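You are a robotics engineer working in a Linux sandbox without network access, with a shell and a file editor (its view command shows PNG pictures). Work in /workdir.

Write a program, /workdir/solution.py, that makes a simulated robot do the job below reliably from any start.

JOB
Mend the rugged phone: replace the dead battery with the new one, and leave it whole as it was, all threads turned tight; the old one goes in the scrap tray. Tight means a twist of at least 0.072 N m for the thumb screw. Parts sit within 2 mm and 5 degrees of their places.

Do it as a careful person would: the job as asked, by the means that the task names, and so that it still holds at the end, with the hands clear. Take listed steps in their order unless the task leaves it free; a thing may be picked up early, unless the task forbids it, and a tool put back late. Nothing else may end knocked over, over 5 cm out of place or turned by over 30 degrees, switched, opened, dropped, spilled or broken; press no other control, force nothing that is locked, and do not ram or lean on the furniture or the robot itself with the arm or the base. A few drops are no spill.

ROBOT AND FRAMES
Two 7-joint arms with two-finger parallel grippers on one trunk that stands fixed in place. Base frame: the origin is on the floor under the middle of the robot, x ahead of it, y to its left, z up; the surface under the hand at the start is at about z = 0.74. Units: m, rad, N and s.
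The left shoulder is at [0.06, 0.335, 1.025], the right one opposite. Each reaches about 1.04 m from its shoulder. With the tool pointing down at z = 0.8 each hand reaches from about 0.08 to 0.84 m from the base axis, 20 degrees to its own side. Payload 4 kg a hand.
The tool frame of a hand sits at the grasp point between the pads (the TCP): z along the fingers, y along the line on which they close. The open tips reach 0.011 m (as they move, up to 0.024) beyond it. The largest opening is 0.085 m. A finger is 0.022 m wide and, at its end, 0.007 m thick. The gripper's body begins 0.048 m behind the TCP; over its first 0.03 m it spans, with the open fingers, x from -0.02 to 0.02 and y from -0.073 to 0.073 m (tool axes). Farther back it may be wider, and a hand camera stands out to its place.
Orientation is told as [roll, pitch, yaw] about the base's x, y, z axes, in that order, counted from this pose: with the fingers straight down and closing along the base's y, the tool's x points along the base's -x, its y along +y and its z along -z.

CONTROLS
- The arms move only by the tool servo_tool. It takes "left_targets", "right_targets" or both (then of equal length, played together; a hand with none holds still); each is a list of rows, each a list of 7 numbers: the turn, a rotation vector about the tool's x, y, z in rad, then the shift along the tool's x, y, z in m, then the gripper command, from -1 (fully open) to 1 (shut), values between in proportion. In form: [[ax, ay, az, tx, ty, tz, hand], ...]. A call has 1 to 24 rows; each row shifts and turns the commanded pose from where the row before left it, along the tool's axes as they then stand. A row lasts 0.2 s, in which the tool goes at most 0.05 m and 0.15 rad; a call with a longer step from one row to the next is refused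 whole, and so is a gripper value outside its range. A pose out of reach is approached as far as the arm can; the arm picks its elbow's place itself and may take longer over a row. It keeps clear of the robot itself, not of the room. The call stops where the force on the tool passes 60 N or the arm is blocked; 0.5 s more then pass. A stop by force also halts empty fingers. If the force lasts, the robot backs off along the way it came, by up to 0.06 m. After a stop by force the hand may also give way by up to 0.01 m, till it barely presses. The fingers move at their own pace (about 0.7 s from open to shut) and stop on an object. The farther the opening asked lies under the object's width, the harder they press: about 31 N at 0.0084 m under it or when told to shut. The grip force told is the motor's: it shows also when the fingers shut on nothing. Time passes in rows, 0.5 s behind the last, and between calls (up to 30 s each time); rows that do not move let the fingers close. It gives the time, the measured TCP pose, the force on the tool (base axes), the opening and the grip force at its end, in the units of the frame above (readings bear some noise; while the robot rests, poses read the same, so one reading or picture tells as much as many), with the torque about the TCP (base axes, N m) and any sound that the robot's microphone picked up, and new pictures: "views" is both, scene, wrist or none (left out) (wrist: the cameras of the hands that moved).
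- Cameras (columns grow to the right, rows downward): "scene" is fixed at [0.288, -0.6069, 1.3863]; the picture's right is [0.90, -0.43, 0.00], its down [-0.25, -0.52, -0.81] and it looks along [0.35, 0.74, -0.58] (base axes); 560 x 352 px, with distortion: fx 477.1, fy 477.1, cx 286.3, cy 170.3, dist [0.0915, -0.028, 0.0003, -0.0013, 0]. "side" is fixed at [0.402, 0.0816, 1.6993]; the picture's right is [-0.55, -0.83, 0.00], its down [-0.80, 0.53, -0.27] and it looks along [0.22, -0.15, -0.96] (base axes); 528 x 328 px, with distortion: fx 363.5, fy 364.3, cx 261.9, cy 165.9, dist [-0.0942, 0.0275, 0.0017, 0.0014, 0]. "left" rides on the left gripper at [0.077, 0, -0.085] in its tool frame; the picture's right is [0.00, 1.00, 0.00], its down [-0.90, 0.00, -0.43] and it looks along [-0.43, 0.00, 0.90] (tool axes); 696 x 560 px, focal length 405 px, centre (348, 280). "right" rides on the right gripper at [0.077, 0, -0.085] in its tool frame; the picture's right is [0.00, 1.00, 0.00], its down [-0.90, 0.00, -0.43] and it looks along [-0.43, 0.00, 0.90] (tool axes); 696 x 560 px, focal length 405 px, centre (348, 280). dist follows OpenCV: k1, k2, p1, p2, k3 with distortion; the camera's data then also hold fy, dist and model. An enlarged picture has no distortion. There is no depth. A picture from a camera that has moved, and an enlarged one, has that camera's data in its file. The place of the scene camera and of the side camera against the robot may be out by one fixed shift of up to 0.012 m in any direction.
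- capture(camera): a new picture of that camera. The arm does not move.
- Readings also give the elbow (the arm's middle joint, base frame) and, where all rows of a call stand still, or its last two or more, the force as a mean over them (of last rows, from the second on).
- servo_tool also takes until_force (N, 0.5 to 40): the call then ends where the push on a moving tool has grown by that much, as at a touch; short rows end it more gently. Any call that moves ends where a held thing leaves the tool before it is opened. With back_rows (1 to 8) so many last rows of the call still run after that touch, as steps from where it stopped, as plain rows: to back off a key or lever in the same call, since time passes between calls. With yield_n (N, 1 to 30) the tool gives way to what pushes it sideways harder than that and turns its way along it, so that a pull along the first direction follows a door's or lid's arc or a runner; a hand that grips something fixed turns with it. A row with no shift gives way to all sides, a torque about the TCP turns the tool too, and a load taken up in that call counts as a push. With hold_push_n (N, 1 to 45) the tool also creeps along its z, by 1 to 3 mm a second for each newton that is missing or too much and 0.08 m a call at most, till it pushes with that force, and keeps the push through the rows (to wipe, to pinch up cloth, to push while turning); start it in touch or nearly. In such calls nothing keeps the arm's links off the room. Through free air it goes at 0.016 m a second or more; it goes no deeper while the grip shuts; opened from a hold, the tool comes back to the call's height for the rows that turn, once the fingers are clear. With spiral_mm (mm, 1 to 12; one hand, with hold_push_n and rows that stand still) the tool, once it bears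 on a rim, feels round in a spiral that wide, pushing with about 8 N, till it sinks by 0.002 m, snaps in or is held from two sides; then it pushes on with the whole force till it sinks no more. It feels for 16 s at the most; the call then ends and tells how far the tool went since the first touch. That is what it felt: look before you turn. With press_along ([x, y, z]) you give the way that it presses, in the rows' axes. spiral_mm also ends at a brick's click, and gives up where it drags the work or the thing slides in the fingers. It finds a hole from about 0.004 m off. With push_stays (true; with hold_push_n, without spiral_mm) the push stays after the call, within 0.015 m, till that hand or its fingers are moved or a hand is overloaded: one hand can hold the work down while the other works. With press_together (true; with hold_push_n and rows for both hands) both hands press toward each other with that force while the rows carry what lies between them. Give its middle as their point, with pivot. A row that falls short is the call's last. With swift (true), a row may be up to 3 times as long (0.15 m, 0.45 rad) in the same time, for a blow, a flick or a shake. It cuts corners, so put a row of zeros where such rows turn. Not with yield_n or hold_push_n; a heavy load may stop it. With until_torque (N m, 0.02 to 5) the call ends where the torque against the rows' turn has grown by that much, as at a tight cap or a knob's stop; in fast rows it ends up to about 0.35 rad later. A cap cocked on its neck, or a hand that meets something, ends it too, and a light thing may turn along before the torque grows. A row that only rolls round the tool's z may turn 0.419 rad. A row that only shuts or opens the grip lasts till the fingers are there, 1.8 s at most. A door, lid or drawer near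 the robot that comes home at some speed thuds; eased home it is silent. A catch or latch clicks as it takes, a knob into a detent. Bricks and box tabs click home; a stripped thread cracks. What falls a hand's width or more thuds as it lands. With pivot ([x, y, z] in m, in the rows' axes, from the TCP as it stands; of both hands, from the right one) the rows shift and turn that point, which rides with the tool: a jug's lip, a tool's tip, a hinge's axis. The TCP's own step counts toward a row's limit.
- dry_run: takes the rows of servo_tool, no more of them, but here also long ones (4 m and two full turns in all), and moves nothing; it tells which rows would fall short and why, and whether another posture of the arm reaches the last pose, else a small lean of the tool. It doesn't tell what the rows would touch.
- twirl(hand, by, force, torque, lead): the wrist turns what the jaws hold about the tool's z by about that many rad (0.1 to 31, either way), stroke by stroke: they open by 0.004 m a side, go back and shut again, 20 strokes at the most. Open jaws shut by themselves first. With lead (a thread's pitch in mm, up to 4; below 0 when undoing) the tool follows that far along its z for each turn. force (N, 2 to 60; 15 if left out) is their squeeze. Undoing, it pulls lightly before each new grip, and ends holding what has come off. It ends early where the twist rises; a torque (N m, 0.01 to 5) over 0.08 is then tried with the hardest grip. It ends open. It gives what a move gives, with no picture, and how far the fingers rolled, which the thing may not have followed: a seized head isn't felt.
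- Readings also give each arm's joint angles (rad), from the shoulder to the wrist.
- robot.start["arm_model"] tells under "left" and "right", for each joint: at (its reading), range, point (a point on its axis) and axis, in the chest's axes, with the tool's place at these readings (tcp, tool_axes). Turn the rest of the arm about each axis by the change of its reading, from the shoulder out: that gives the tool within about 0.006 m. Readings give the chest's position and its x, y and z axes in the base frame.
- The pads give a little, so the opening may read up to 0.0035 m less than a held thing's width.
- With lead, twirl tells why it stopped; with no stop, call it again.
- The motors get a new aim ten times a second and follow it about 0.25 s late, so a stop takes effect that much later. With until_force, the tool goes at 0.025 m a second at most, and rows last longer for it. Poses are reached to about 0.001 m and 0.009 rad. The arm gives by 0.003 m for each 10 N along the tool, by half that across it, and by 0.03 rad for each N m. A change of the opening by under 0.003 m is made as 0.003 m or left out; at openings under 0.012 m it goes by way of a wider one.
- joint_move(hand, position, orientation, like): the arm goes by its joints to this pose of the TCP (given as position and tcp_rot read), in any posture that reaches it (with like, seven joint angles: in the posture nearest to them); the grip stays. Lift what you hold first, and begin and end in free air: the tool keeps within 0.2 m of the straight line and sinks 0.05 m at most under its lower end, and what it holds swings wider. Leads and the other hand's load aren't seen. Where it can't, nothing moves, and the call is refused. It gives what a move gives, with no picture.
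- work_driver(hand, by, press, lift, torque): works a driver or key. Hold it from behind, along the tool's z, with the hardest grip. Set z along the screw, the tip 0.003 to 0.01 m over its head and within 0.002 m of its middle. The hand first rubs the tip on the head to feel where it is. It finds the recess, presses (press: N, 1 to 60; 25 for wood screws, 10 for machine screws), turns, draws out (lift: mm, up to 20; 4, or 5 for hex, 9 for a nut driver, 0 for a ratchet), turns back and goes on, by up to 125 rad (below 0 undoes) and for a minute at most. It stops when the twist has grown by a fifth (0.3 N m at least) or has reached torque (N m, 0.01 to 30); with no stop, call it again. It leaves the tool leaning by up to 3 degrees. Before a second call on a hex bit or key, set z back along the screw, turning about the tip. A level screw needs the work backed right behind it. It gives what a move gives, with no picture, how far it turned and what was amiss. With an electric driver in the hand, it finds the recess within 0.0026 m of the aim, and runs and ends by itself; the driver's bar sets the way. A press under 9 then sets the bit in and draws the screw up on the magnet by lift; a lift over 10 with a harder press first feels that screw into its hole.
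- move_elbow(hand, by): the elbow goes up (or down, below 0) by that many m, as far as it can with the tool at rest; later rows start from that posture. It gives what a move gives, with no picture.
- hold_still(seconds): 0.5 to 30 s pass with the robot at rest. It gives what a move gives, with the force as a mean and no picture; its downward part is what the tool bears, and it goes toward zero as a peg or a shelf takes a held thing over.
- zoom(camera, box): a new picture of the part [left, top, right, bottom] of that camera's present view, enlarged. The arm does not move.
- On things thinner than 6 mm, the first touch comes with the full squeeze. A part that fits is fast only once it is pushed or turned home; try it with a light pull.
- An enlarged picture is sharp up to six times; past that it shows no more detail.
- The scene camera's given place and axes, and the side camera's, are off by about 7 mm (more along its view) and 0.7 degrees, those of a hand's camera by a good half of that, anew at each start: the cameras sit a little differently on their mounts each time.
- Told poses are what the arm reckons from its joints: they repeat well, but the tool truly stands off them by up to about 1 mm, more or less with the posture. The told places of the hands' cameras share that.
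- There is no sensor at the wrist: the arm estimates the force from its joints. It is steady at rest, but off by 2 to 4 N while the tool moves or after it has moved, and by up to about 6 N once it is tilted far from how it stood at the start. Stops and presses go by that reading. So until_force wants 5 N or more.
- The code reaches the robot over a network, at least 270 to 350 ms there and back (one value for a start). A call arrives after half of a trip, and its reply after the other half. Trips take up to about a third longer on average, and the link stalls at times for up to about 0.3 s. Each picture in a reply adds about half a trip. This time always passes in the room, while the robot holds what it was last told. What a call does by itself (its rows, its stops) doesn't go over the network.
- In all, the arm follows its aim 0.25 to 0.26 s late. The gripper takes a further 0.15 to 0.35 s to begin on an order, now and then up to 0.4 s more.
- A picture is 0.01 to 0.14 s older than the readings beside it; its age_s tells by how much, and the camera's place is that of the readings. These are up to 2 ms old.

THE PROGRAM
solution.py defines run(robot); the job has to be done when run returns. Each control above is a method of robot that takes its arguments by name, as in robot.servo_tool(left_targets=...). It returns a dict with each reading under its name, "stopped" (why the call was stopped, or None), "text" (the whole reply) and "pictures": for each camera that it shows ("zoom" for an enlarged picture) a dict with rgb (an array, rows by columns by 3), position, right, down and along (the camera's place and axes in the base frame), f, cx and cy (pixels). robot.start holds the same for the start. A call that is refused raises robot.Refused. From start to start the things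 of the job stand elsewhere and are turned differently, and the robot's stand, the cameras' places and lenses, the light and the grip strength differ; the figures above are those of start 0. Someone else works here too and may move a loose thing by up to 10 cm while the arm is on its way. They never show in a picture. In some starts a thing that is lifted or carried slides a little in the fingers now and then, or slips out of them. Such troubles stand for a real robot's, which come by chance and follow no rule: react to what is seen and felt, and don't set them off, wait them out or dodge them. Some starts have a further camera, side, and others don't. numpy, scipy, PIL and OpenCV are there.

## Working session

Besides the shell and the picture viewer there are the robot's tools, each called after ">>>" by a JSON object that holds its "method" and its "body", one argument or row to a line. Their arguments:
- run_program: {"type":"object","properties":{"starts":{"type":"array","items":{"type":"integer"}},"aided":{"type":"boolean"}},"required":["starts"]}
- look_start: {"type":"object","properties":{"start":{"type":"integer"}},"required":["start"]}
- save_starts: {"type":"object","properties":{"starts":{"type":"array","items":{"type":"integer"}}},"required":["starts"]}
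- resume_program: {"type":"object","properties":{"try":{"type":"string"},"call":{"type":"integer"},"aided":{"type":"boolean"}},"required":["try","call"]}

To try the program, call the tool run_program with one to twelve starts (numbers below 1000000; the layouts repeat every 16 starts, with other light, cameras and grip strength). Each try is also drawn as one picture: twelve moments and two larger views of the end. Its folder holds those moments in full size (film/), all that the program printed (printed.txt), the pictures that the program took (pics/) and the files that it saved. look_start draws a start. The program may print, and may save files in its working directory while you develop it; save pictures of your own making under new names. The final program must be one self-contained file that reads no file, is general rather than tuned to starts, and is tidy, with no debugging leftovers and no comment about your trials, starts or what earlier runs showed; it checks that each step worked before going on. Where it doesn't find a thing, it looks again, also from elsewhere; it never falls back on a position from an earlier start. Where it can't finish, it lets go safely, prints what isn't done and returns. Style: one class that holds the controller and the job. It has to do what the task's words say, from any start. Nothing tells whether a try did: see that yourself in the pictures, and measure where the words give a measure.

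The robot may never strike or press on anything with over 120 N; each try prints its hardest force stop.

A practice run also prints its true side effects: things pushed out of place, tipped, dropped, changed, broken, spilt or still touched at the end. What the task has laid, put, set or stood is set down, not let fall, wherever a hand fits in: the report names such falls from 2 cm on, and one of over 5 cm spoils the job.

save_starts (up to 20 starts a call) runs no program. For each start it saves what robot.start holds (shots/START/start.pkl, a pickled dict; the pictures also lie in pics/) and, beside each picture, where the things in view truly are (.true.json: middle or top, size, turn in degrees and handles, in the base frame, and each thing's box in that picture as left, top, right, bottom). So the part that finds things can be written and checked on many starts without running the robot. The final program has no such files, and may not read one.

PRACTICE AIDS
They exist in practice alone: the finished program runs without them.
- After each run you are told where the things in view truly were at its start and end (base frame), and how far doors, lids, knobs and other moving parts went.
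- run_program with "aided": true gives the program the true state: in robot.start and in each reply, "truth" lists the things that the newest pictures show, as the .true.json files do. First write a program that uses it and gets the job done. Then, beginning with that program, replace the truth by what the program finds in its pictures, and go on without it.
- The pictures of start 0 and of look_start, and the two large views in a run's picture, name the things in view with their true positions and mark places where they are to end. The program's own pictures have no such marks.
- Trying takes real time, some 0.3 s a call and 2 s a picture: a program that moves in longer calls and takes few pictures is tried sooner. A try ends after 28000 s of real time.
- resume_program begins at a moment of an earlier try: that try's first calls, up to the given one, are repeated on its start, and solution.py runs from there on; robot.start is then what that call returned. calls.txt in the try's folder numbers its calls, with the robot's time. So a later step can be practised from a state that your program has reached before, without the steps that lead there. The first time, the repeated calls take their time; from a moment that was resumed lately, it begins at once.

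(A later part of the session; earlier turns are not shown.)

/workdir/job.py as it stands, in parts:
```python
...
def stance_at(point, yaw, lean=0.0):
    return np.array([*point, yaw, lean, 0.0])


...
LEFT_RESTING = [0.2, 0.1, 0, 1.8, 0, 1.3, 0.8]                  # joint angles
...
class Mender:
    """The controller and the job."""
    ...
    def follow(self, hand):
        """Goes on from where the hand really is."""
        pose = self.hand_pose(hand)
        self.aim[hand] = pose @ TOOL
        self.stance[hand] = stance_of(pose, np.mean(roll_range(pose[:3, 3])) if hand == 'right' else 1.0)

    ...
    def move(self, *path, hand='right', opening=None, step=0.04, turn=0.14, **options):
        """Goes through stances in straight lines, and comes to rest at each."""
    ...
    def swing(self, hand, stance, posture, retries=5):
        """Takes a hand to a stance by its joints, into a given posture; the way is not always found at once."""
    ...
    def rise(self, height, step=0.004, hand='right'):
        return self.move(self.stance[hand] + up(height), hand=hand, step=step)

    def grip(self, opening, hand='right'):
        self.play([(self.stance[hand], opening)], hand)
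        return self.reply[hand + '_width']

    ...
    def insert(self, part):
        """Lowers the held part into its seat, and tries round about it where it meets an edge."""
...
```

```bash
cd /workdir; grep -E "####|!!!|DROP|  take\(|>drag|>shift" runs/085_start0/log.txt | cut -c1-200
```

```text
#### CYCLE 0.66 341.3
    take(cover, (0.6684,-0.0203,0.7748)y0.2t0.0, -3.1416) = True
DROP 133 f=0.66 [([-0.115, -0.109, -0.022], 3), ([-0.174, -0.11, -0.019], 3), ([-0.056, -0.109, -0.013], 3), ([-0.153, -0.013, -0.015], 0)]
!!! Trouble: the cover slipped out of the fingers.
  >shift(cover)
    take(cover, (0.5542,-0.1293,0.7538)y0.9t3.0, -3.1416, 0, False) = False
    take(cover, (0.5542,-0.1292,0.7536)y0.9t3.0, -3.1416, 0, True) = False
    take(cover, (0.5542,-0.1292,0.7535)y0.9t2.9, -3.1416, 0.0500, False) = False
    take(cover, (0.5541,-0.1291,0.7536)y0.9t2.9, -3.1416, 0.0500, True) = False
    take(cover, (0.5541,-0.1292,0.7536)y0.9t3.0, -3.1416, -0.0500, False) = True
    take(cover, (0.4936,-0.2200,0.7509)y0.8t0.2, -3.1416) = True
#### CYCLE 0.6 469.7
    take(cover, (0.4648,-0.3091,0.7509)y0.0t0.2, -3.1416) = True
DROP 200 f=0.60 [([-0.104, -0.104, -0.01], 20), ([-0.163, -0.108, -0.006], 20), ([-0.046, -0.105, -0.004], 20), ([-0.153, -0.013, -0.015], 0)]
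!!! Trouble: the cover slipped out of the fingers.
  >shift(cover)
    take(cover, (0.5649,-0.1254,0.7656)y1.7t19.6, -3.1416, 0, False) = False
    take(cover, (0.5648,-0.1255,0.7657)y1.7t19.6, -3.1416, 0, True) = False
    take(cover, (0.5648,-0.1255,0.7657)y1.7t19.6, -3.1416, 0.0500, False) = False
    take(cover, (0.5651,-0.1256,0.7655)y1.7t19.7, -3.1416, 0.0500, True) = False
    take(cover, (0.5651,-0.1256,0.7655)y1.7t19.6, -3.1416, -0.0500, False) = False
    take(cover, (0.5649,-0.1255,0.7655)y1.8t19.6, -3.1416, -0.0500, True) = True
    take(cover, (0.4938,-0.2143,0.7510)y-0.7t0.0, -3.1416) = True
#### CYCLE 0.55 607.2
    take(cover, (0.4642,-0.3052,0.7508)y0.1t0.2, -3.1416) = True
DROP 272 f=0.55 [([-0.098, -0.098, -0.009], 23), ([-0.155, -0.11, -0.009], 23), ([-0.04, -0.092, -0.001], 23), ([-0.153, -0.013, -0.015], 0)]
!!! Trouble: the cover slipped out of the fingers.
  >shift(cover)
    take(cover, (0.5714,-0.1201,0.7666)y9.1t22.9, -3.1416, 0, False) = False
    take(cover, (0.5714,-0.1201,0.7666)y9.1t22.9, -3.1416, 0, True) = False
    take(cover, (0.5714,-0.1201,0.7665)y9.1t23.0, -3.1416, 0.0500, False) = False
    take(cover, (0.5714,-0.1201,0.7665)y9.1t23.0, -3.1416, 0.0500, True) = False
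    take(cover, (0.5714,-0.1201,0.7666)y9.1t23.0, -3.1416, -0.0500, False) = True
    take(cover, (0.4945,-0.2163,0.7509)y0.7t0.1, -3.1416) = True
#### CYCLE 0.5 737.7
    take(cover, (0.4655,-0.3075,0.7509)y0.1t0.0, -3.1416) = True
DROP 340 f=0.50 [([-0.094, -0.091, -0.008], 30), ([-0.116, -0.175, -0.021], 180), ([-0.035, -0.081, -0.007], 30), ([-0.153, -0.013, -0.015], 0)]
!!! Trouble: the cover slipped out of the fingers.
  >shift(cover)
    take(cover, (0.5758,-0.1132,0.7665)y12.2t29.5, -3.1416, 0, False) = False
    take(cover, (0.5758,-0.1132,0.7665)y12.2t29.5, -3.1416, 0, True) = False
    take(cover, (0.5758,-0.1132,0.7663)y12.2t29.5, -3.1416, 0.0500, False) = False
    take(cover, (0.5758,-0.1132,0.7663)y12.2t29.6, -3.1416, 0.0500, True) = False
    take(cover, (0.5758,-0.1133,0.7663)y12.2t29.5, -3.1416, -0.0500, False) = False
    take(cover, (0.5759,-0.1133,0.7666)y12.2t29.5, -3.1416, -0.0500, True) = False
  >drag(cover)
!!! Trouble: the cover could not be gripped.
  >shift(cover)
    take(cover, (0.5566,-0.1371,0.7540)y26.2t2.9, -3.1416, 0, False) = False
    take(cover, (0.5566,-0.1372,0.7539)y26.3t3.0, -3.1416, 0, True) = False
    take(cover, (0.5563,-0.1369,0.7541)y26.2t3.0, -3.1416, 0.0500, False) = True
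    take(cover, (0.4630,-0.2490,0.7509)y-0.3t0.4, -3.1416) = True
#### CYCLE 0.45 958.0
    take(cover, (0.4647,-0.3403,0.7509)y-0.4t0.5, -3.1416) = True
DROP 447 f=0.45 [([-0.079, -0.078, -0.005], 19), ([-0.116, -0.175, -0.021], 180), ([-0.02, -0.077, -0.012], 19), ([-0.154, -0.011, -0.015], 0)]
!!! Trouble: the cover slipped out of the fingers.
  >shift(cover)
    take(cover, (0.5912,-0.0990,0.7698)y3.3t19.1, -3.1416, 0, False) = True
    take(cover, (0.4625,-0.1868,0.7509)y-0.2t0.3, -3.1416) = True
#### CYCLE 0.4 1078.0
    take(cover, (0.4630,-0.2772,0.7506)y-0.2t0.0, -3.1416) = True
DROP 507 f=0.40 [([-0.075, -0.086, -0.01], 26), ([-0.116, -0.175, -0.021], 180), ([-0.017, -0.07, -0.012], 26), ([-0.154, -0.011, -0.015], 0)]
!!! Trouble: the cover slipped out of the fingers.
  >shift(cover)
    take(cover, (0.5953,-0.1076,0.7654)y18.5t24.0, -3.1416, 0, False) = False
    take(cover, (0.5953,-0.1077,0.7653)y18.5t23.9, -3.1416, 0, True) = False
    take(cover, (0.5953,-0.1076,0.7653)y18.5t23.9, -3.1416, 0.0500, False) = True
    take(cover, (0.4636,-0.2081,0.7509)y-0.5t0.0, -3.1416) = True
#### CYCLE 0.7 1204.5
    take(cover, (0.4653,-0.2975,0.7509)y-0.0t0.1, -3.1416) = True
DROP 569 f=0.70 [([-0.129, -0.117, -0.022], 3), ([-0.116, -0.175, -0.021], 180), ([-0.072, -0.117, -0.01], 21), ([-0.154, -0.011, -0.015], 0)]
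!!! Trouble: the cover slipped out of the fingers.
  >shift(cover)
    take(cover, (0.5398,-0.1372,0.7534)y0.2t2.5, -3.1416, 0, False) = False
    take(cover, (0.5398,-0.1373,0.7535)y0.2t2.5, -3.1416, 0, True) = False
    take(cover, (0.5399,-0.1373,0.7535)y0.2t2.5, -3.1416, 0.0500, False) = False
    take(cover, (0.5399,-0.1373,0.7536)y0.2t2.5, -3.1416, 0.0500, True) = False
    take(cover, (0.5400,-0.1373,0.7536)y0.2t2.6, -3.1416, -0.0500, False) = True
    take(cover, (0.4638,-0.2274,0.7509)y0.5t0.2, -3.1416) = True
#### CYCLE 0.63 1373.4
    take(cover, (0.4640,-0.3165,0.7509)y0.2t0.3, -3.1416) = True
DROP 654 f=0.63 [([-0.113, -0.105, -0.021], 5), ([-0.116, -0.175, -0.021], 180), ([-0.054, -0.1, -0.015], 5), ([-0.153, -0.01, -0.015], 0)]
!!! Trouble: the cover slipped out of the fingers.
  >shift(cover)
    take(cover, (0.5563,-0.1243,0.7539)y3.5t5.2, -3.1416, 0, False) = False
    take(cover, (0.5562,-0.1246,0.7538)y3.5t5.4, -3.1416, 0, True) = False
    take(cover, (0.5561,-0.1246,0.7536)y3.5t5.3, -3.1416, 0.0500, False) = False
    take(cover, (0.5562,-0.1246,0.7538)y3.5t5.3, -3.1416, 0.0500, True) = False
    take(cover, (0.5561,-0.1245,0.7539)y3.4t5.2, -3.1416, -0.0500, False) = True
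    take(cover, (0.4637,-0.2179,0.7509)y0.6t0.7, -3.1416) = True
#### CYCLE 0.35 1504.3
    take(cover, (0.4653,-0.3074,0.7509)y-0.4t0.1, -3.1416) = True
DROP 721 f=0.35 [([-0.065, -0.084, -0.011], 25), ([-0.116, -0.175, -0.021], 180), ([-0.007, -0.071, -0.012], 25), ([-0.154, -0.009, -0.015], 0)]
!!! Trouble: the cover slipped out of the fingers.
  >shift(cover)
    take(cover, (0.6048,-0.1052,0.7638)y15.7t23.7, -3.1416, 0, False) = False
    take(cover, (0.6049,-0.1050,0.7643)y15.6t23.7, -3.1416, 0, True) = False
    take(cover, (0.6049,-0.1051,0.7642)y15.7t23.6, -3.1416, 0.0500, False) = False
    take(cover, (0.6050,-0.1052,0.7641)y15.7t23.6, -3.1416, 0.0500, True) = False
    take(cover, (0.6050,-0.1052,0.7640)y15.7t23.7, -3.1416, -0.0500, False) = False
    take(cover, (0.6047,-0.1051,0.7643)y15.6t23.6, -3.1416, -0.0500, True) = False
  >drag(cover)
!!! Trouble: the cover could not be gripped.
  >shift(cover)
    take(cover, (0.5905,-0.1074,0.7571)y7.9t16.7, -3.1416, 0, False) = False
    take(cover, (0.5906,-0.1074,0.7571)y7.8t16.7, -3.1416, 0, True) = False
    take(cover, (0.5906,-0.1073,0.7573)y7.8t16.8, -3.1416, 0.0500, False) = False
    take(cover, (0.5905,-0.1073,0.7573)y7.8t16.7, -3.1416, 0.0500, True) = False
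    take(cover, (0.5907,-0.1073,0.7574)y7.8t16.7, -3.1416, -0.0500, False) = False
    take(cover, (0.5907,-0.1074,0.7572)y7.8t16.7, -3.1416, -0.0500, True) = False
  >drag(cover)
!!! Trouble: the cover could not be gripped.
  >shift(cover)
    take(cover, (0.5898,-0.1070,0.7571)y7.2t12.8, -3.1416, 0, False) = False
    take(cover, (0.5898,-0.1071,0.7570)y7.2t12.8, -3.1416, 0, True) = False
    take(cover, (0.5897,-0.1070,0.7571)y7.2t12.8, -3.1416, 0.0500, False) = False
    take(cover, (0.5897,-0.1074,0.7572)y7.1t12.8, -3.1416, 0.0500, True) = False
    take(cover, (0.5896,-0.1072,0.7572)y7.2t12.8, -3.1416, -0.0500, False) = True
    take(cover, (0.4634,-0.2016,0.7509)y1.1t0.3, -3.1416) = True
#### CYCLE 0.58 1809.4
    take(cover, (0.4654,-0.2912,0.7509)y0.0t0.0, -3.1416) = True
DROP 869 f=0.58 [([-0.104, -0.098, -0.022], 5), ([-0.116, -0.175, -0.021], 180), ([-0.046, -0.095, -0.015], 5), ([-0.16, 0.002, -0.015], 0)]
!!! Trouble: the cover slipped out of the fingers.
  >shift(cover)
    take(cover, (0.5649,-0.1176,0.7537)y2.1t5.4, -3.1416, 0, False) = False
    take(cover, (0.5649,-0.1177,0.7537)y2.1t5.5, -3.1416, 0, True) = False
    take(cover, (0.5646,-0.1178,0.7537)y2.1t5.5, -3.1416, 0.0500, False) = False
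    take(cover, (0.5645,-0.1177,0.7536)y2.1t5.5, -3.1416, 0.0500, True) = False
    take(cover, (0.5646,-0.1176,0.7537)y2.1t5.4, -3.1416, -0.0500, False) = False
    take(cover, (0.5645,-0.1174,0.7537)y2.2t5.4, -3.1416, -0.0500, True) = False
  >drag(cover)
!!! Trouble: the cover could not be gripped.
  >shift(cover)
    take(cover, (0.5524,-0.1476,0.7539)y27.9t2.8, -3.1416, 0, False) = True
    take(cover, (0.4630,-0.2612,0.7509)y0.3t0.2, -3.1416) = True
```

```bash
cd /workdir; cp job.py job_v10.py; cp job.py solution.py; grep -n "#" solution.py | grep -v -- "-----" | cut -c1-140
```

```text
68:TIP = 0.024                         # from the TCP to the shut fingertips
69:TOOL = frame(z=TIP, pitch=PI)       # the tool's frame in the hand's frame
71:WRIST, REACH = 0.3335, 0.716        # fingertips to wrist; right shoulder to wrist at the most
72:CAMERA = frame(-0.077, 0, 0.109, PI / 2, 0, PI - 0.4454)   # right, down and along, in the hand's frame
75:LEFT_RESTING = [0.2, 0.1, 0, 1.8, 0, 1.3, 0.8]                  # joint angles
76:LEFT_HOLDING = [0.35, 0.85, 0, 2.1, 0.6, -0.95, -0.1]           # elbow in, clear of the wall
77:RIGHT_WORKING = [-0.3, 0.5, -0.95, 1.45, 0.42, 1.42, 2.3]       # elbow out, the wrist free to roll
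153:FREE_TURNS = 5.0                    # the turns after which a screw leaves its thread
154:TIGHT = 0.1                         # the twist at which a screw is taken to be tight
155:CARRY = 0.008                       # of a carried part's underside over the phone's rim
156:MAT_Z, TABLE_Z = -0.0255, -0.0295   # below the phone's rim
159:SURE = 0.8                          # the merit from which a sighting is beyond doubt
160:LEVEL = 0.035                       # the tilt up to which a part counts as lying flat
174:# marks: the edges that show best; seat: x and z in the phone's frame; turn: the hand's heading against the
175:# part's; depth: of the fingertips below the top face; entry: the height over the seat where it can first catch.
190:BATTERIES = {DEAD_BATTERY.name: 'red', NEW_BATTERY.name: 'white'}   # with the colours of their labels
192:# The views of the cover that calibrate the hand's camera: aim (x, y), heading and height.
196:# The offsets at which a part is tried in its seat.
254:    if part.name in BATTERIES:      # fill in what is printed on it
466:        self.faults = (Trouble, robot.Refused, ValueError, cv2.error)   # the last two come of unusable pictures
473:        self.places = {}            # where each thing was last seen or put
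474:        self.spots = []             # free places to put things down
475:        self.load = None            # the part in the right hand
476:        self.held = None            # its pose in the hand's frame
477:        self.undone = {1: 0.0, -1: 0.0}   # turns, for the far and the near screw
478:        self.head_top = {}          # of each screw when it is tight
759:        elif upright:       # the fingers reach down to the lower edge of the tilted part
998:        push = 0.001 if angle < 0 and self.undone[side] > FREE_TURNS - 1.5 else 0.0     # starts the thread
1103:        stance[2] += MAT_Z - CARRY - self.headroom(stance)      # its lowest corner on the tray's floor
```

>>> {"method": "run_program", "body": {
  "starts": [232,233,234,235,236,237,238,239,240,241,242,243]
}}

```text
start 232: the program ran to its end; ended at 950 s after 370 calls; force stops 0; side effects: none; picture: runs/086_start232/film.png
truly, at the start (base frame, m): new battery middle [0.589, -0.229, 0.753], turned -102.0 degrees; back cover middle [0.619, -0.07, 0.769], turned -90.0 degrees; thumb screw middle [0.56, -0.07, 0.775], turned -90.0 degrees; thumb screw middle [0.678, -0.07, 0.775], turned -90.0 degrees; fix scrap top [0.618, 0.12, 0.744], turned -90.0 degrees; scrap tray middle [0.618, 0.12, 0.755], turned -90.0 degrees; rugged phone middle [0.628, -0.07, 0.762], turned -90.0 degrees
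truly, at the end (base frame, m): new battery middle [0.611, -0.07, 0.76], turned -89.0 degrees; back cover middle [0.62, -0.07, 0.769], turned -90.0 degrees; thumb screw middle [0.56, -0.07, 0.775], turned -14.0 degrees; thumb screw middle [0.678, -0.069, 0.775], turned -3.0 degrees; dead battery middle [0.622, 0.121, 0.747], turned -90.0 degrees; fix scrap top [0.618, 0.12, 0.744], turned -90.0 degrees; rugged phone middle [0.628, -0.07, 0.762], turned -89.0 degrees; scrap tray middle [0.618, 0.12, 0.755], turned -90.0 degrees
The phone is mended.

start 233: the program ran to its end; ended at 1077 s after 401 calls; force stops 0; side effects: none; picture: runs/086_start233/film.png
truly, at the start (base frame, m): new battery middle [0.627, -0.174, 0.747], turned -84.0 degrees; back cover middle [0.619, 0.03, 0.769], turned -90.0 degrees; thumb screw middle [0.56, 0.03, 0.775], turned -90.0 degrees; thumb screw middle [0.678, 0.03, 0.775], turned -90.0 degrees; fix scrap top [0.618, 0.22, 0.744], turned -90.0 degrees; scrap tray middle [0.618, 0.22, 0.755], turned -90.0 degrees; rugged phone middle [0.628, 0.03, 0.762], turned -90.0 degrees; leaflet middle [0.868, -0.071, 0.873], turned -89.0 degrees
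truly, at the end (base frame, m): new battery middle [0.611, 0.03, 0.76], turned -90.0 degrees; back cover middle [0.618, 0.03, 0.769], turned -90.0 degrees; thumb screw middle [0.559, 0.03, 0.775], turned -6.0 degrees; thumb screw middle [0.677, 0.03, 0.775], turned -24.0 degrees; dead battery middle [0.626, 0.223, 0.747], turned -135.0 degrees; fix scrap top [0.618, 0.22, 0.744], turned -90.0 degrees; rugged phone middle [0.627, 0.03, 0.762], turned -90.0 degrees; scrap tray middle [0.618, 0.22, 0.755], turned -90.0 degrees
The phone is mended.

start 234: the program ran to its end; ended at 934 s after 350 calls; force stops 0; side effects: none; picture: runs/086_start234/film.png
truly, at the start (base frame, m): new battery middle [0.635, -0.201, 0.747], turned -87.0 degrees; back cover middle [0.619, -0.02, 0.769], turned -90.0 degrees; thumb screw middle [0.56, -0.02, 0.775], turned -90.0 degrees; thumb screw middle [0.678, -0.02, 0.775], turned -90.0 degrees; fix scrap top [0.618, 0.17, 0.744], turned -90.0 degrees; scrap tray middle [0.618, 0.17, 0.755], turned -90.0 degrees; rugged phone middle [0.628, -0.02, 0.762], turned -90.0 degrees
truly, at the end (base frame, m): new battery middle [0.611, -0.02, 0.76], turned -90.0 degrees; back cover middle [0.619, -0.02, 0.769], turned -90.0 degrees; thumb screw middle [0.56, -0.02, 0.775], turned -5.0 degrees; thumb screw middle [0.678, -0.02, 0.775], turned -1.0 degrees; dead battery middle [0.624, 0.172, 0.747], turned -138.0 degrees; fix scrap top [0.618, 0.17, 0.744], turned -90.0 degrees; rugged phone middle [0.628, -0.02, 0.762], turned -90.0 degrees; scrap tray middle [0.618, 0.17, 0.755], turned -90.0 degrees
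The phone is mended.

start 235: the program ran to its end; ended at 1150 s after 434 calls; force stops 0; side effects: none; picture: runs/086_start235/film.png
truly, at the start (base frame, m): new battery middle [0.767, -0.273, 0.747], turned -122.0 degrees; back cover middle [0.719, -0.07, 0.769], turned -90.0 degrees; thumb screw middle [0.66, -0.07, 0.775], turned -90.0 degrees; thumb screw middle [0.778, -0.07, 0.775], turned -90.0 degrees; fix scrap top [0.718, 0.12, 0.744], turned -90.0 degrees; scrap tray middle [0.718, 0.12, 0.755], turned -90.0 degrees; rugged phone middle [0.728, -0.07, 0.762], turned -90.0 degrees
truly, at the end (base frame, m): new battery middle [0.711, -0.07, 0.76], turned -90.0 degrees; back cover middle [0.72, -0.069, 0.769], turned -91.0 degrees; thumb screw middle [0.66, -0.069, 0.775], turned -4.0 degrees; thumb screw middle [0.778, -0.07, 0.775], turned 2.0 degrees; dead battery middle [0.726, 0.123, 0.747], turned -145.0 degrees; fix scrap top [0.718, 0.12, 0.744], turned -90.0 degrees; rugged phone middle [0.728, -0.07, 0.762], turned -90.0 degrees
The phone is mended.

start 236: the program ran to its end; ended at 1013 s after 393 calls; force stops 0; side effects: none; picture: runs/086_start236/film.png
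truly, at the start (base frame, m): new battery middle [0.638, -0.173, 0.747], turned -113.0 degrees; back cover middle [0.619, -0.02, 0.769], turned -90.0 degrees; thumb screw middle [0.56, -0.02, 0.775], turned -90.0 degrees; thumb screw middle [0.678, -0.02, 0.775], turned -90.0 degrees; fix scrap top [0.618, 0.17, 0.744], turned -90.0 degrees; scrap tray middle [0.618, 0.17, 0.755], turned -90.0 degrees; rugged phone middle [0.628, -0.02, 0.762], turned -90.0 degrees; leaflet middle [0.863, -0.026, 0.873], turned -86.0 degrees
truly, at the end (base frame, m): new battery middle [0.611, -0.02, 0.76], turned -90.0 degrees; back cover middle [0.619, -0.021, 0.769], turned -90.0 degrees; thumb screw middle [0.56, -0.02, 0.775], turned -5.0 degrees; thumb screw middle [0.678, -0.02, 0.775], turned 5.0 degrees; dead battery middle [0.622, 0.171, 0.747], turned -138.0 degrees; fix scrap top [0.618, 0.17, 0.744], turned -90.0 degrees; rugged phone middle [0.628, -0.02, 0.762], turned -90.0 degrees; scrap tray middle [0.618, 0.17, 0.755], turned -90.0 degrees
Trouble: the connector has slid in the fingers.
The phone is mended.

start 237: the program ran to its end; ended at 1152 s after 451 calls; force stops 0; side effects: none; picture: runs/086_start237/film.png
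truly, at the start (base frame, m): new battery middle [0.677, -0.19, 0.747], turned -76.0 degrees; back cover middle [0.669, -0.02, 0.769], turned -90.0 degrees; thumb screw middle [0.61, -0.02, 0.775], turned -90.0 degrees; thumb screw middle [0.728, -0.02, 0.775], turned -90.0 degrees; fix scrap top [0.668, 0.17, 0.744], turned -90.0 degrees; scrap tray middle [0.668, 0.17, 0.755], turned -90.0 degrees; rugged phone middle [0.678, -0.02, 0.762], turned -90.0 degrees
truly, at the end (base frame, m): new battery middle [0.662, -0.02, 0.76], turned -91.0 degrees; back cover middle [0.669, -0.02, 0.769], turned -90.0 degrees; thumb screw middle [0.61, -0.02, 0.775], turned -8.0 degrees; thumb screw middle [0.728, -0.02, 0.775], turned -31.0 degrees; dead battery middle [0.674, 0.174, 0.747], turned -140.0 degrees; fix scrap top [0.668, 0.17, 0.744], turned -90.0 degrees; rugged phone middle [0.678, -0.02, 0.762], turned -90.0 degrees; scrap tray middle [0.668, 0.17, 0.755], turned -90.0 degrees
Trouble: the new battery slipped out of the fingers.
Trouble: the connector has slid in the fingers.
The phone is mended.

start 238: the program ran to its end; ended at 981 s after 368 calls; force stops 0; side effects: none; picture: runs/086_start238/film.png
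truly, at the start (base frame, m): new battery middle [0.674, -0.215, 0.747], turned -109.0 degrees; back cover middle [0.619, -0.02, 0.769], turned -90.0 degrees; thumb screw middle [0.56, -0.02, 0.775], turned -90.0 degrees; thumb screw middle [0.678, -0.02, 0.775], turned -90.0 degrees; fix scrap top [0.618, 0.17, 0.744], turned -90.0 degrees; scrap tray middle [0.618, 0.17, 0.755], turned -90.0 degrees; rugged phone middle [0.628, -0.02, 0.762], turned -90.0 degrees; leaflet middle [0.849, 0.052, 0.873], turned -87.0 degrees
truly, at the end (base frame, m): new battery middle [0.611, -0.02, 0.76], turned -90.0 degrees; back cover middle [0.619, -0.02, 0.769], turned -90.0 degrees; thumb screw middle [0.56, -0.02, 0.775], turned -6.0 degrees; thumb screw middle [0.678, -0.019, 0.775], turned -1.0 degrees; dead battery middle [0.624, 0.171, 0.747], turned -138.0 degrees; fix scrap top [0.618, 0.17, 0.744], turned -90.0 degrees; rugged phone middle [0.628, -0.02, 0.762], turned -90.0 degrees; scrap tray middle [0.618, 0.17, 0.755], turned -90.0 degrees
Trouble: the new battery has slid in the fingers.
The phone is mended.

start 239: the program ran to its end; ended at 1138 s after 449 calls; force stops 0; side effects: none; picture: runs/086_start239/film.png
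truly, at the start (base frame, m): new battery middle [0.664, -0.176, 0.747], turned -92.0 degrees; back cover middle [0.669, 0.03, 0.769], turned -90.0 degrees; thumb screw middle [0.61, 0.03, 0.775], turned -90.0 degrees; thumb screw middle [0.728, 0.03, 0.775], turned -90.0 degrees; fix scrap top [0.668, 0.22, 0.744], turned -90.0 degrees; scrap tray middle [0.668, 0.22, 0.755], turned -90.0 degrees; rugged phone middle [0.678, 0.03, 0.762], turned -90.0 degrees
truly, at the end (base frame, m): new battery middle [0.662, 0.03, 0.76], turned -91.0 degrees; back cover middle [0.669, 0.03, 0.769], turned -90.0 degrees; thumb screw middle [0.61, 0.031, 0.775], turned -7.0 degrees; thumb screw middle [0.728, 0.03, 0.775], turned 12.0 degrees; dead battery middle [0.679, 0.222, 0.747], turned -138.0 degrees; fix scrap top [0.668, 0.22, 0.744], turned -90.0 degrees; rugged phone middle [0.678, 0.03, 0.762], turned -91.0 degrees; scrap tray middle [0.668, 0.22, 0.755], turned -90.0 degrees
The phone is mended.

start 240: the program ran to its end; ended at 1122 s after 441 calls; force stops 0; side effects: none; picture: runs/086_start240/film.png
truly, at the start (base frame, m): new battery middle [0.683, -0.166, 0.747], turned -86.0 degrees; back cover middle [0.669, -0.02, 0.769], turned -90.0 degrees; thumb screw middle [0.61, -0.02, 0.775], turned -90.0 degrees; thumb screw middle [0.728, -0.02, 0.775], turned -90.0 degrees; fix scrap top [0.516, -0.033, 0.744], turned -90.0 degrees; scrap tray middle [0.516, -0.033, 0.755], turned -90.0 degrees; rugged phone middle [0.678, -0.02, 0.762], turned -90.0 degrees
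truly, at the end (base frame, m): new battery middle [0.661, -0.019, 0.76], turned -90.0 degrees; back cover middle [0.669, -0.019, 0.769], turned -90.0 degrees; thumb screw middle [0.609, -0.019, 0.775], turned -6.0 degrees; thumb screw middle [0.727, -0.02, 0.775], turned -17.0 degrees; dead battery middle [0.52, -0.032, 0.747], turned -90.0 degrees; fix scrap top [0.516, -0.033, 0.744], turned -90.0 degrees; scrap tray middle [0.516, -0.033, 0.755], turned -90.0 degrees; rugged phone middle [0.677, -0.02, 0.762], turned -90.0 degrees
Trouble: the cover slipped out of the fingers.
Trouble: the new battery slipped out of the fingers.
The phone is mended.

start 241: the program ran to its end; ended at 947 s after 358 calls; force stops 0; side effects: none; picture: runs/086_start241/film.png
truly, at the start (base frame, m): new battery middle [0.627, -0.193, 0.747], turned -125.0 degrees; back cover middle [0.619, -0.02, 0.769], turned -90.0 degrees; thumb screw middle [0.56, -0.02, 0.775], turned -90.0 degrees; thumb screw middle [0.678, -0.02, 0.775], turned -90.0 degrees; fix scrap top [0.618, 0.17, 0.744], turned -90.0 degrees; scrap tray middle [0.618, 0.17, 0.755], turned -90.0 degrees; rugged phone middle [0.628, -0.02, 0.762], turned -90.0 degrees; leaflet middle [0.846, -0.05, 0.873], turned -84.0 degrees
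truly, at the end (base frame, m): new battery middle [0.611, -0.02, 0.76], turned -90.0 degrees; back cover middle [0.62, -0.02, 0.769], turned -90.0 degrees; thumb screw middle [0.56, -0.019, 0.775], turned -5.0 degrees; thumb screw middle [0.678, -0.02, 0.775], turned 4.0 degrees; dead battery middle [0.625, 0.171, 0.747], turned -138.0 degrees; fix scrap top [0.618, 0.17, 0.744], turned -90.0 degrees; rugged phone middle [0.628, -0.02, 0.762], turned -90.0 degrees; scrap tray middle [0.618, 0.17, 0.755], turned -90.0 degrees
The phone is mended.

start 242: the program ran to its end; ended at 1163 s after 451 calls; force stops 0; side effects: none; picture: runs/086_start242/film.png
truly, at the start (base frame, m): new battery middle [0.735, -0.181, 0.747], turned -58.0 degrees; back cover middle [0.669, 0.03, 0.769], turned -90.0 degrees; thumb screw middle [0.61, 0.03, 0.775], turned -90.0 degrees; thumb screw middle [0.728, 0.03, 0.775], turned -90.0 degrees; fix scrap top [0.668, 0.22, 0.744], turned -90.0 degrees; rugged phone middle [0.678, 0.03, 0.762], turned -90.0 degrees; scrap tray middle [0.668, 0.22, 0.755], turned -90.0 degrees
truly, at the end (base frame, m): new battery middle [0.662, 0.03, 0.76], turned -91.0 degrees; back cover middle [0.669, 0.03, 0.769], turned -91.0 degrees; thumb screw middle [0.61, 0.031, 0.775], turned -13.0 degrees; thumb screw middle [0.728, 0.03, 0.775], turned 1.0 degrees; dead battery middle [0.676, 0.224, 0.747], turned -138.0 degrees; fix scrap top [0.668, 0.22, 0.744], turned -90.0 degrees; rugged phone middle [0.678, 0.03, 0.762], turned -90.0 degrees; scrap tray middle [0.668, 0.22, 0.755], turned -90.0 degrees
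The phone is mended.

start 243: the program ran to its end; ended at 991 s after 382 calls; force stops 0; side effects: none; picture: runs/086_start243/film.png
truly, at the start (base frame, m): new battery middle [0.663, -0.332, 0.747], turned -57.0 degrees; back cover middle [0.619, -0.12, 0.769], turned -90.0 degrees; thumb screw middle [0.56, -0.12, 0.775], turned -90.0 degrees; thumb screw middle [0.678, -0.12, 0.775], turned -90.0 degrees; fix scrap top [0.618, 0.07, 0.744], turned -90.0 degrees; scrap tray middle [0.618, 0.07, 0.755], turned -90.0 degrees; rugged phone middle [0.628, -0.12, 0.762], turned -90.0 degrees; leaflet middle [0.87, 0.004, 0.873], turned -90.0 degrees
truly, at the end (base frame, m): new battery middle [0.612, -0.12, 0.76], turned -90.0 degrees; back cover middle [0.62, -0.12, 0.769], turned -90.0 degrees; thumb screw middle [0.56, -0.12, 0.775], turned 8.0 degrees; thumb screw middle [0.678, -0.12, 0.775], turned -3.0 degrees; dead battery middle [0.624, 0.072, 0.747], turned -90.0 degrees; fix scrap top [0.618, 0.07, 0.744], turned -90.0 degrees; rugged phone middle [0.628, -0.12, 0.762], turned -90.0 degrees; scrap tray middle [0.618, 0.07, 0.755], turned -90.0 degrees
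Trouble: the cover slipped out of the fingers.
The phone is mended.
```

```bash
cd /workdir; python3 - <<'EOF'
import cv2,numpy as np
ims=[]
for s in range(232,244):
    im=cv2.imread(f'runs/086_start{s}/film.png'); h,w=im.shape[:2]
    t=cv2.resize(im[600:,:640],(480,300),interpolation=cv2.INTER_AREA); cv2.putText(t,str(s),(5,22),0,0.8,(0,255,255),2); ims.append(t)
cv2.imwrite('v.png',np.vstack([np.hstack(ims[i:i+4]) for i in (0,4,8)]))
EOF
ls runs/086_start240/film | tr '\n' ' '; cat runs/086_start240/printed.txt; tail -5 runs/086_start240/calls.txt
```

```text
00_0s.png 01_40s.png 02_84s.png 03_122s.png 04_182s.png 05_253s.png 06_360s.png 07_500s.png 08_693s.png 09_817s.png 10_958s.png 11_1122s.png Trouble: the cover slipped out of the fingers.
Trouble: the new battery slipped out of the fingers.
The phone is mended.
437 1112.5 s servo_tool
438 1115.6 s servo_tool
439 1116.7 s servo_tool
440 1118.2 s servo_tool
441 1122.3 s servo_tool
```

View /workdir/v.png

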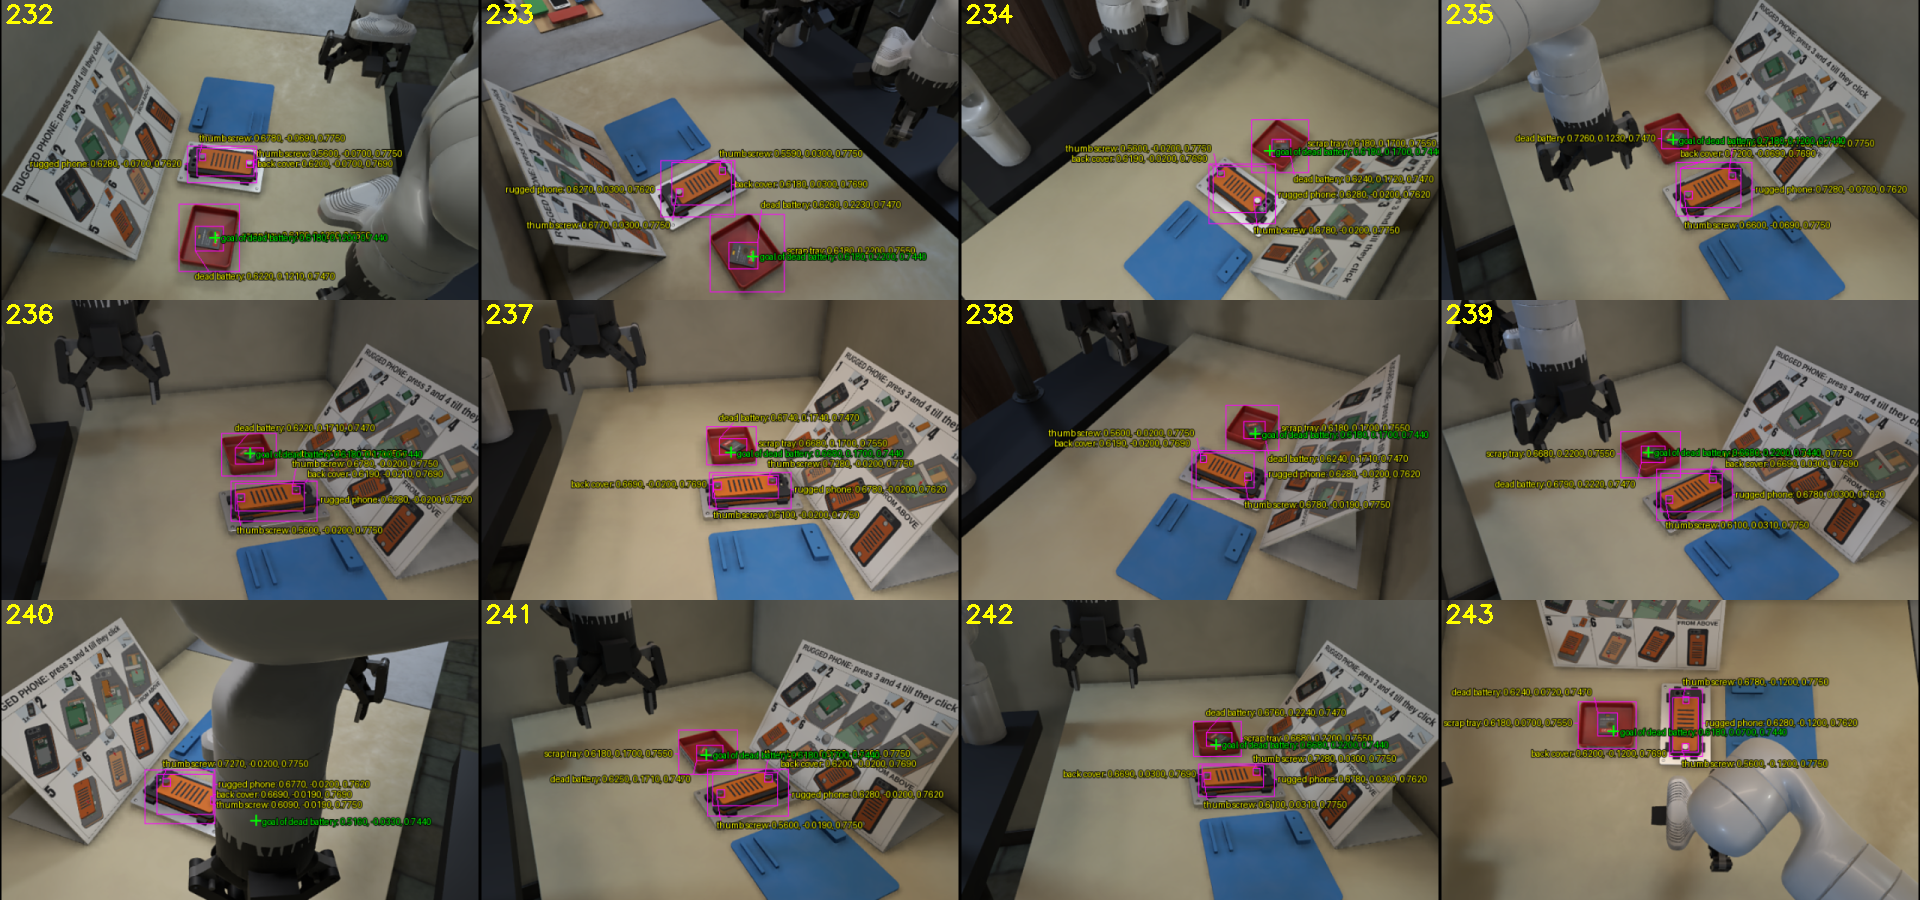

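```bash
cd /workdir; python3 - <<'EOF'
import glob,re
for f in sorted(glob.glob('runs/083_start*/log.txt')):
    t=open(f).read(); out=[]
    for m in re.finditer(r'#### STEP (12|13) .*?(?==== checkpoint)',t,re.S):
        L=m.group(0).split('\n'); I=[i for i,l in enumerate(L) if 'until_torque' in l]
        if I:
            i=I[-1]; tz=lambda l:float(re.search(r'Tz=([-\d.]+)',l)[1])
            out.append(f"n={len(I)} Tz {tz(L[i-1]):+.2f}->{tz(L[i]):+.2f}->{tz(L[i+1]):+.2f} "+re.sub(r'.*g=[\d.]+\s+','',L[i])[:60])
    print(f[9:-8],*out,sep=' | ')
EOF
grep -n "until_torque" runs/083_start42/log.txt | cut -c1-420; ls *.py | tr '\n' ' '
```

```text
start0 | n=1 Tz -0.04->+0.02->+0.09 row 2 (right hand): the torque grew by the amount asked; the
start11 | n=1 Tz -0.06->-0.06->+0.05 row 3 (right hand): the torque grew by the amount asked; the | n=1 Tz +0.01->-0.02->+0.01 row 2 (right hand): the torque grew by the amount asked; the
start17 | n=1 Tz -0.01->-0.03->+0.02 row 1 (right hand): the torque grew by the amount asked; the | n=1 Tz +0.17->+0.03->+0.08 row 1 (right hand): the torque grew by the amount asked; the
start2 | n=1 Tz +0.09->+0.01->+0.02 row 7 (right hand): the torque grew by the amount asked; the
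start22 | n=2 Tz +0.08->-0.23->-0.14 row 1 (right hand): the torque grew by the amount asked; the | n=1 Tz +0.07->-0.07->+0.00 row 2 (right hand): the torque grew by the amount asked; the
start29 | n=1 Tz +0.00->-0.10->-0.07 row 3 (right hand): the torque grew by the amount asked; the | n=1 Tz +0.06->-0.08->+0.03 row 2 (right hand): the torque grew by the amount asked; the
start3
start31 | n=1 Tz +0.05->+0.12->+0.14 row 3 (right hand): the torque grew by the amount asked; the | n=1 Tz +0.01->-0.11->-0.08 row 3 (right hand): the torque grew by the amount asked; the
start4 | n=1 Tz -0.03->-0.02->-0.01 row 4 (right hand): the torque grew by the amount asked; the | n=1 Tz -0.04->+0.11->+0.20 row 1 (right hand): the torque grew by the amount asked; the
start42 | n=1 Tz +0.08->+0.09->+0.08 row 2 (right hand): the torque grew by the amount asked; the | n=1 Tz -0.08->-0.10->-0.08 row 2 (right hand): the torque grew by the amount asked; the
start8 | n=2 Tz +0.10->+0.04->+0.07 row 2 (right hand): the torque grew by the amount asked; the | n=1 Tz +0.04->+0.04->+0.10 row 2 (right hand): the torque grew by the amount asked; the
start9 | n=1 Tz -0.10->-0.04->-0.16 row 2 (right hand): the torque grew by the amount asked; the
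831:      [360] r3 {'until_torque': 0.1} t=880.1 p=[0.6782, -0.0195, 0.8] e=[0.3 0.2 0. ] r=[0.002, 0.002, 1.581] F=[0.7, 1.7, -0.5] Tz=0.09 w=0.0153 g=15.7  row 2 (right hand): the torque grew by the amount asked; the commanded pose is now the measured one 
903:      [397] r3 {'until_torque': 0.1} t=999.4 p=[0.5604, -0.0208, 0.8002] e=[ 0.7 -0.7  0.3] r=[-0.004, -0.005, 2.232] F=[1.0, 1.4, -0.8] Tz=-0.1 w=0.0156 g=16.0  row 2 (right hand): the torque grew by the amount asked; the commanded pose is now the measured one 
cal0.py cal1.py chaos.py collect.py drops.py ds.py e1.py e2.py e3.py e4.py e5.py e6.py ed.py geo.py geo2.py harness.py ik.py job.py job_v1.py job_v10.py job_v2.py job_v3.py job_v4.py job_v5.py job_v6.py job_v7.py job_v8.py job_v9.py lib.py mont.py off.py pic.py pulls.py raw.py scan.py show_truth.py slips.py solution.py stub.py t1.py t10.py t11.py t12.py t13.py t14.py t15.py t16.py t17.py t2.py t3.py t4.py t40.py t41.py t42.py t43.py t44.py t5.py t6.py t7.py t8.py t9.py tri.py vis.py vt.py 
```

```bash
cd /workdir; cat > solution.py <<'EOF'
import sys; sys.path.insert(0,'/workdir')
from job import *
def run(robot):
    m=Mender(robot)
    def screws():
        r=robot.capture(camera='left'); r2=robot.capture(camera='scene')
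        d={round(t['centre'][0],2):(t['centre'],t['yaw']) for t in r['truth']+r2['truth'] if t['name']=='thumb screw'}
        return d
    m.move(m.stance['right']+np.r_[0,-0.2,0,0,0,0])
    m.grip(0.03,'left')
    for x in (0.677,0.559):
        m.swing('left',stance_at((x,0.03,0.86),0.6),LEFT_RESTING)
        m.move(stance_at((x,0.03,0.7762),0.6),hand='left',step=0.01)
        print('screw',x,'hand',m.reply['left_position'],'before',screws().get(round(x,2)))
        for tq in (0.072,0.09,0.12,0.16):
            m.reply=robot.twirl(hand='left',by=0.8,force=15,torque=tq,lead=0.7)
            txt=[l[:200] for l in m.reply['text'].split('\n') if not l.startswith(('left_','right_','chest','clock','right joints','left joints','stops so far'))]
            print(' ',tq,txt,screws().get(round(x,2)))
        m.follow('left'); m.opening['left']=0.03; m.rise(0.08,0.02,'left')
EOF
```

```text
(no output)
```

>>> {"method": "resume_program", "body": {
  "try": "086_start233",
  "call": 401,
  "aided": true
}}

```text
start 233: the program ran to its end; ended at 1205 s after 36 calls; force stops 0; side effects: none; picture: runs/087_start233/film.png
truly, at the start (base frame, m): new battery middle [0.627, -0.174, 0.747], turned -84.0 degrees; back cover middle [0.619, 0.03, 0.769], turned -90.0 degrees; thumb screw middle [0.56, 0.03, 0.775], turned -90.0 degrees; thumb screw middle [0.678, 0.03, 0.775], turned -90.0 degrees; fix scrap top [0.618, 0.22, 0.744], turned -90.0 degrees; scrap tray middle [0.618, 0.22, 0.755], turned -90.0 degrees; rugged phone middle [0.628, 0.03, 0.762], turned -90.0 degrees; leaflet middle [0.868, -0.071, 0.873], turned -89.0 degrees
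truly, at the end (base frame, m): new battery middle [0.611, 0.03, 0.76], turned -90.0 degrees; back cover middle [0.618, 0.031, 0.769], turned -90.0 degrees; thumb screw middle [0.56, 0.031, 0.775], turned -15.0 degrees; thumb screw middle [0.678, 0.031, 0.775], turned -18.0 degrees; dead battery middle [0.626, 0.223, 0.747], turned -135.0 degrees; fix scrap top [0.618, 0.22, 0.744], turned -90.0 degrees; rugged phone middle [0.628, 0.031, 0.762], turned -90.0 degrees; scrap tray middle [0.618, 0.22, 0.755], turned -90.0 degrees; leaflet middle [0.868, -0.071, 0.873], turned -89.0 degrees
screw 0.677 hand [0.6764, 0.03, 0.7991] before ([0.677, 0.03, 0.775], -24.0)
  0.072 ['fingers rolled: 0.0', 'strokes: 2', 'stopped: the twist at the wrist rose to the torque asked for'] ([0.677, 0.03, 0.775], -19.0)
  0.09 ['fingers rolled: 0.035', 'strokes: 2', 'stopped: the twist at the wrist rose to the torque asked for'] ([0.677, 0.031, 0.775], -13.0)
  0.12 ['fingers rolled: 0.035', 'strokes: 2', 'stopped: the twist at the wrist rose to the torque asked for'] ([0.677, 0.03, 0.775], -15.0)
  0.16 ['fingers rolled: 0.035', 'strokes: 2', 'stopped: the twist at the wrist rose to the torque asked for'] ([0.677, 0.03, 0.775], -18.0)
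screw 0.559 hand [0.5594, 0.0307, 0.8002] before ([0.559, 0.03, 0.775], -5.0)
  0.072 ['fingers rolled: 0.0', 'strokes: 2', 'stopped: the twist at the wrist rose to the torque asked for'] ([0.56, 0.031, 0.775], -11.0)
  0.09 ['fingers rolled: 0.0', 'strokes: 2', 'stopped: the twist at the wrist rose to the torque asked for'] ([0.559, 0.031, 0.775], -12.0)
  0.12 ['fingers rolled: 0.017', 'strokes: 2', 'stopped: the twist at the wrist rose to the torque asked for'] ([0.56, 0.03, 0.775], -13.0)
  0.16 ['fingers rolled: 0.035', 'strokes: 2', 'stopped: the twist at the wrist rose to the torque asked for'] ([0.56, 0.031, 0.775], -15.0)
```

```bash
cd /workdir; cp job.py solution.py
```

```text
(no output)
```

```bash
cd /workdir; cmp solution.py job_v10.py && cmp solution.py runs/086_start232/solution.py && echo same
```

```text
same
```

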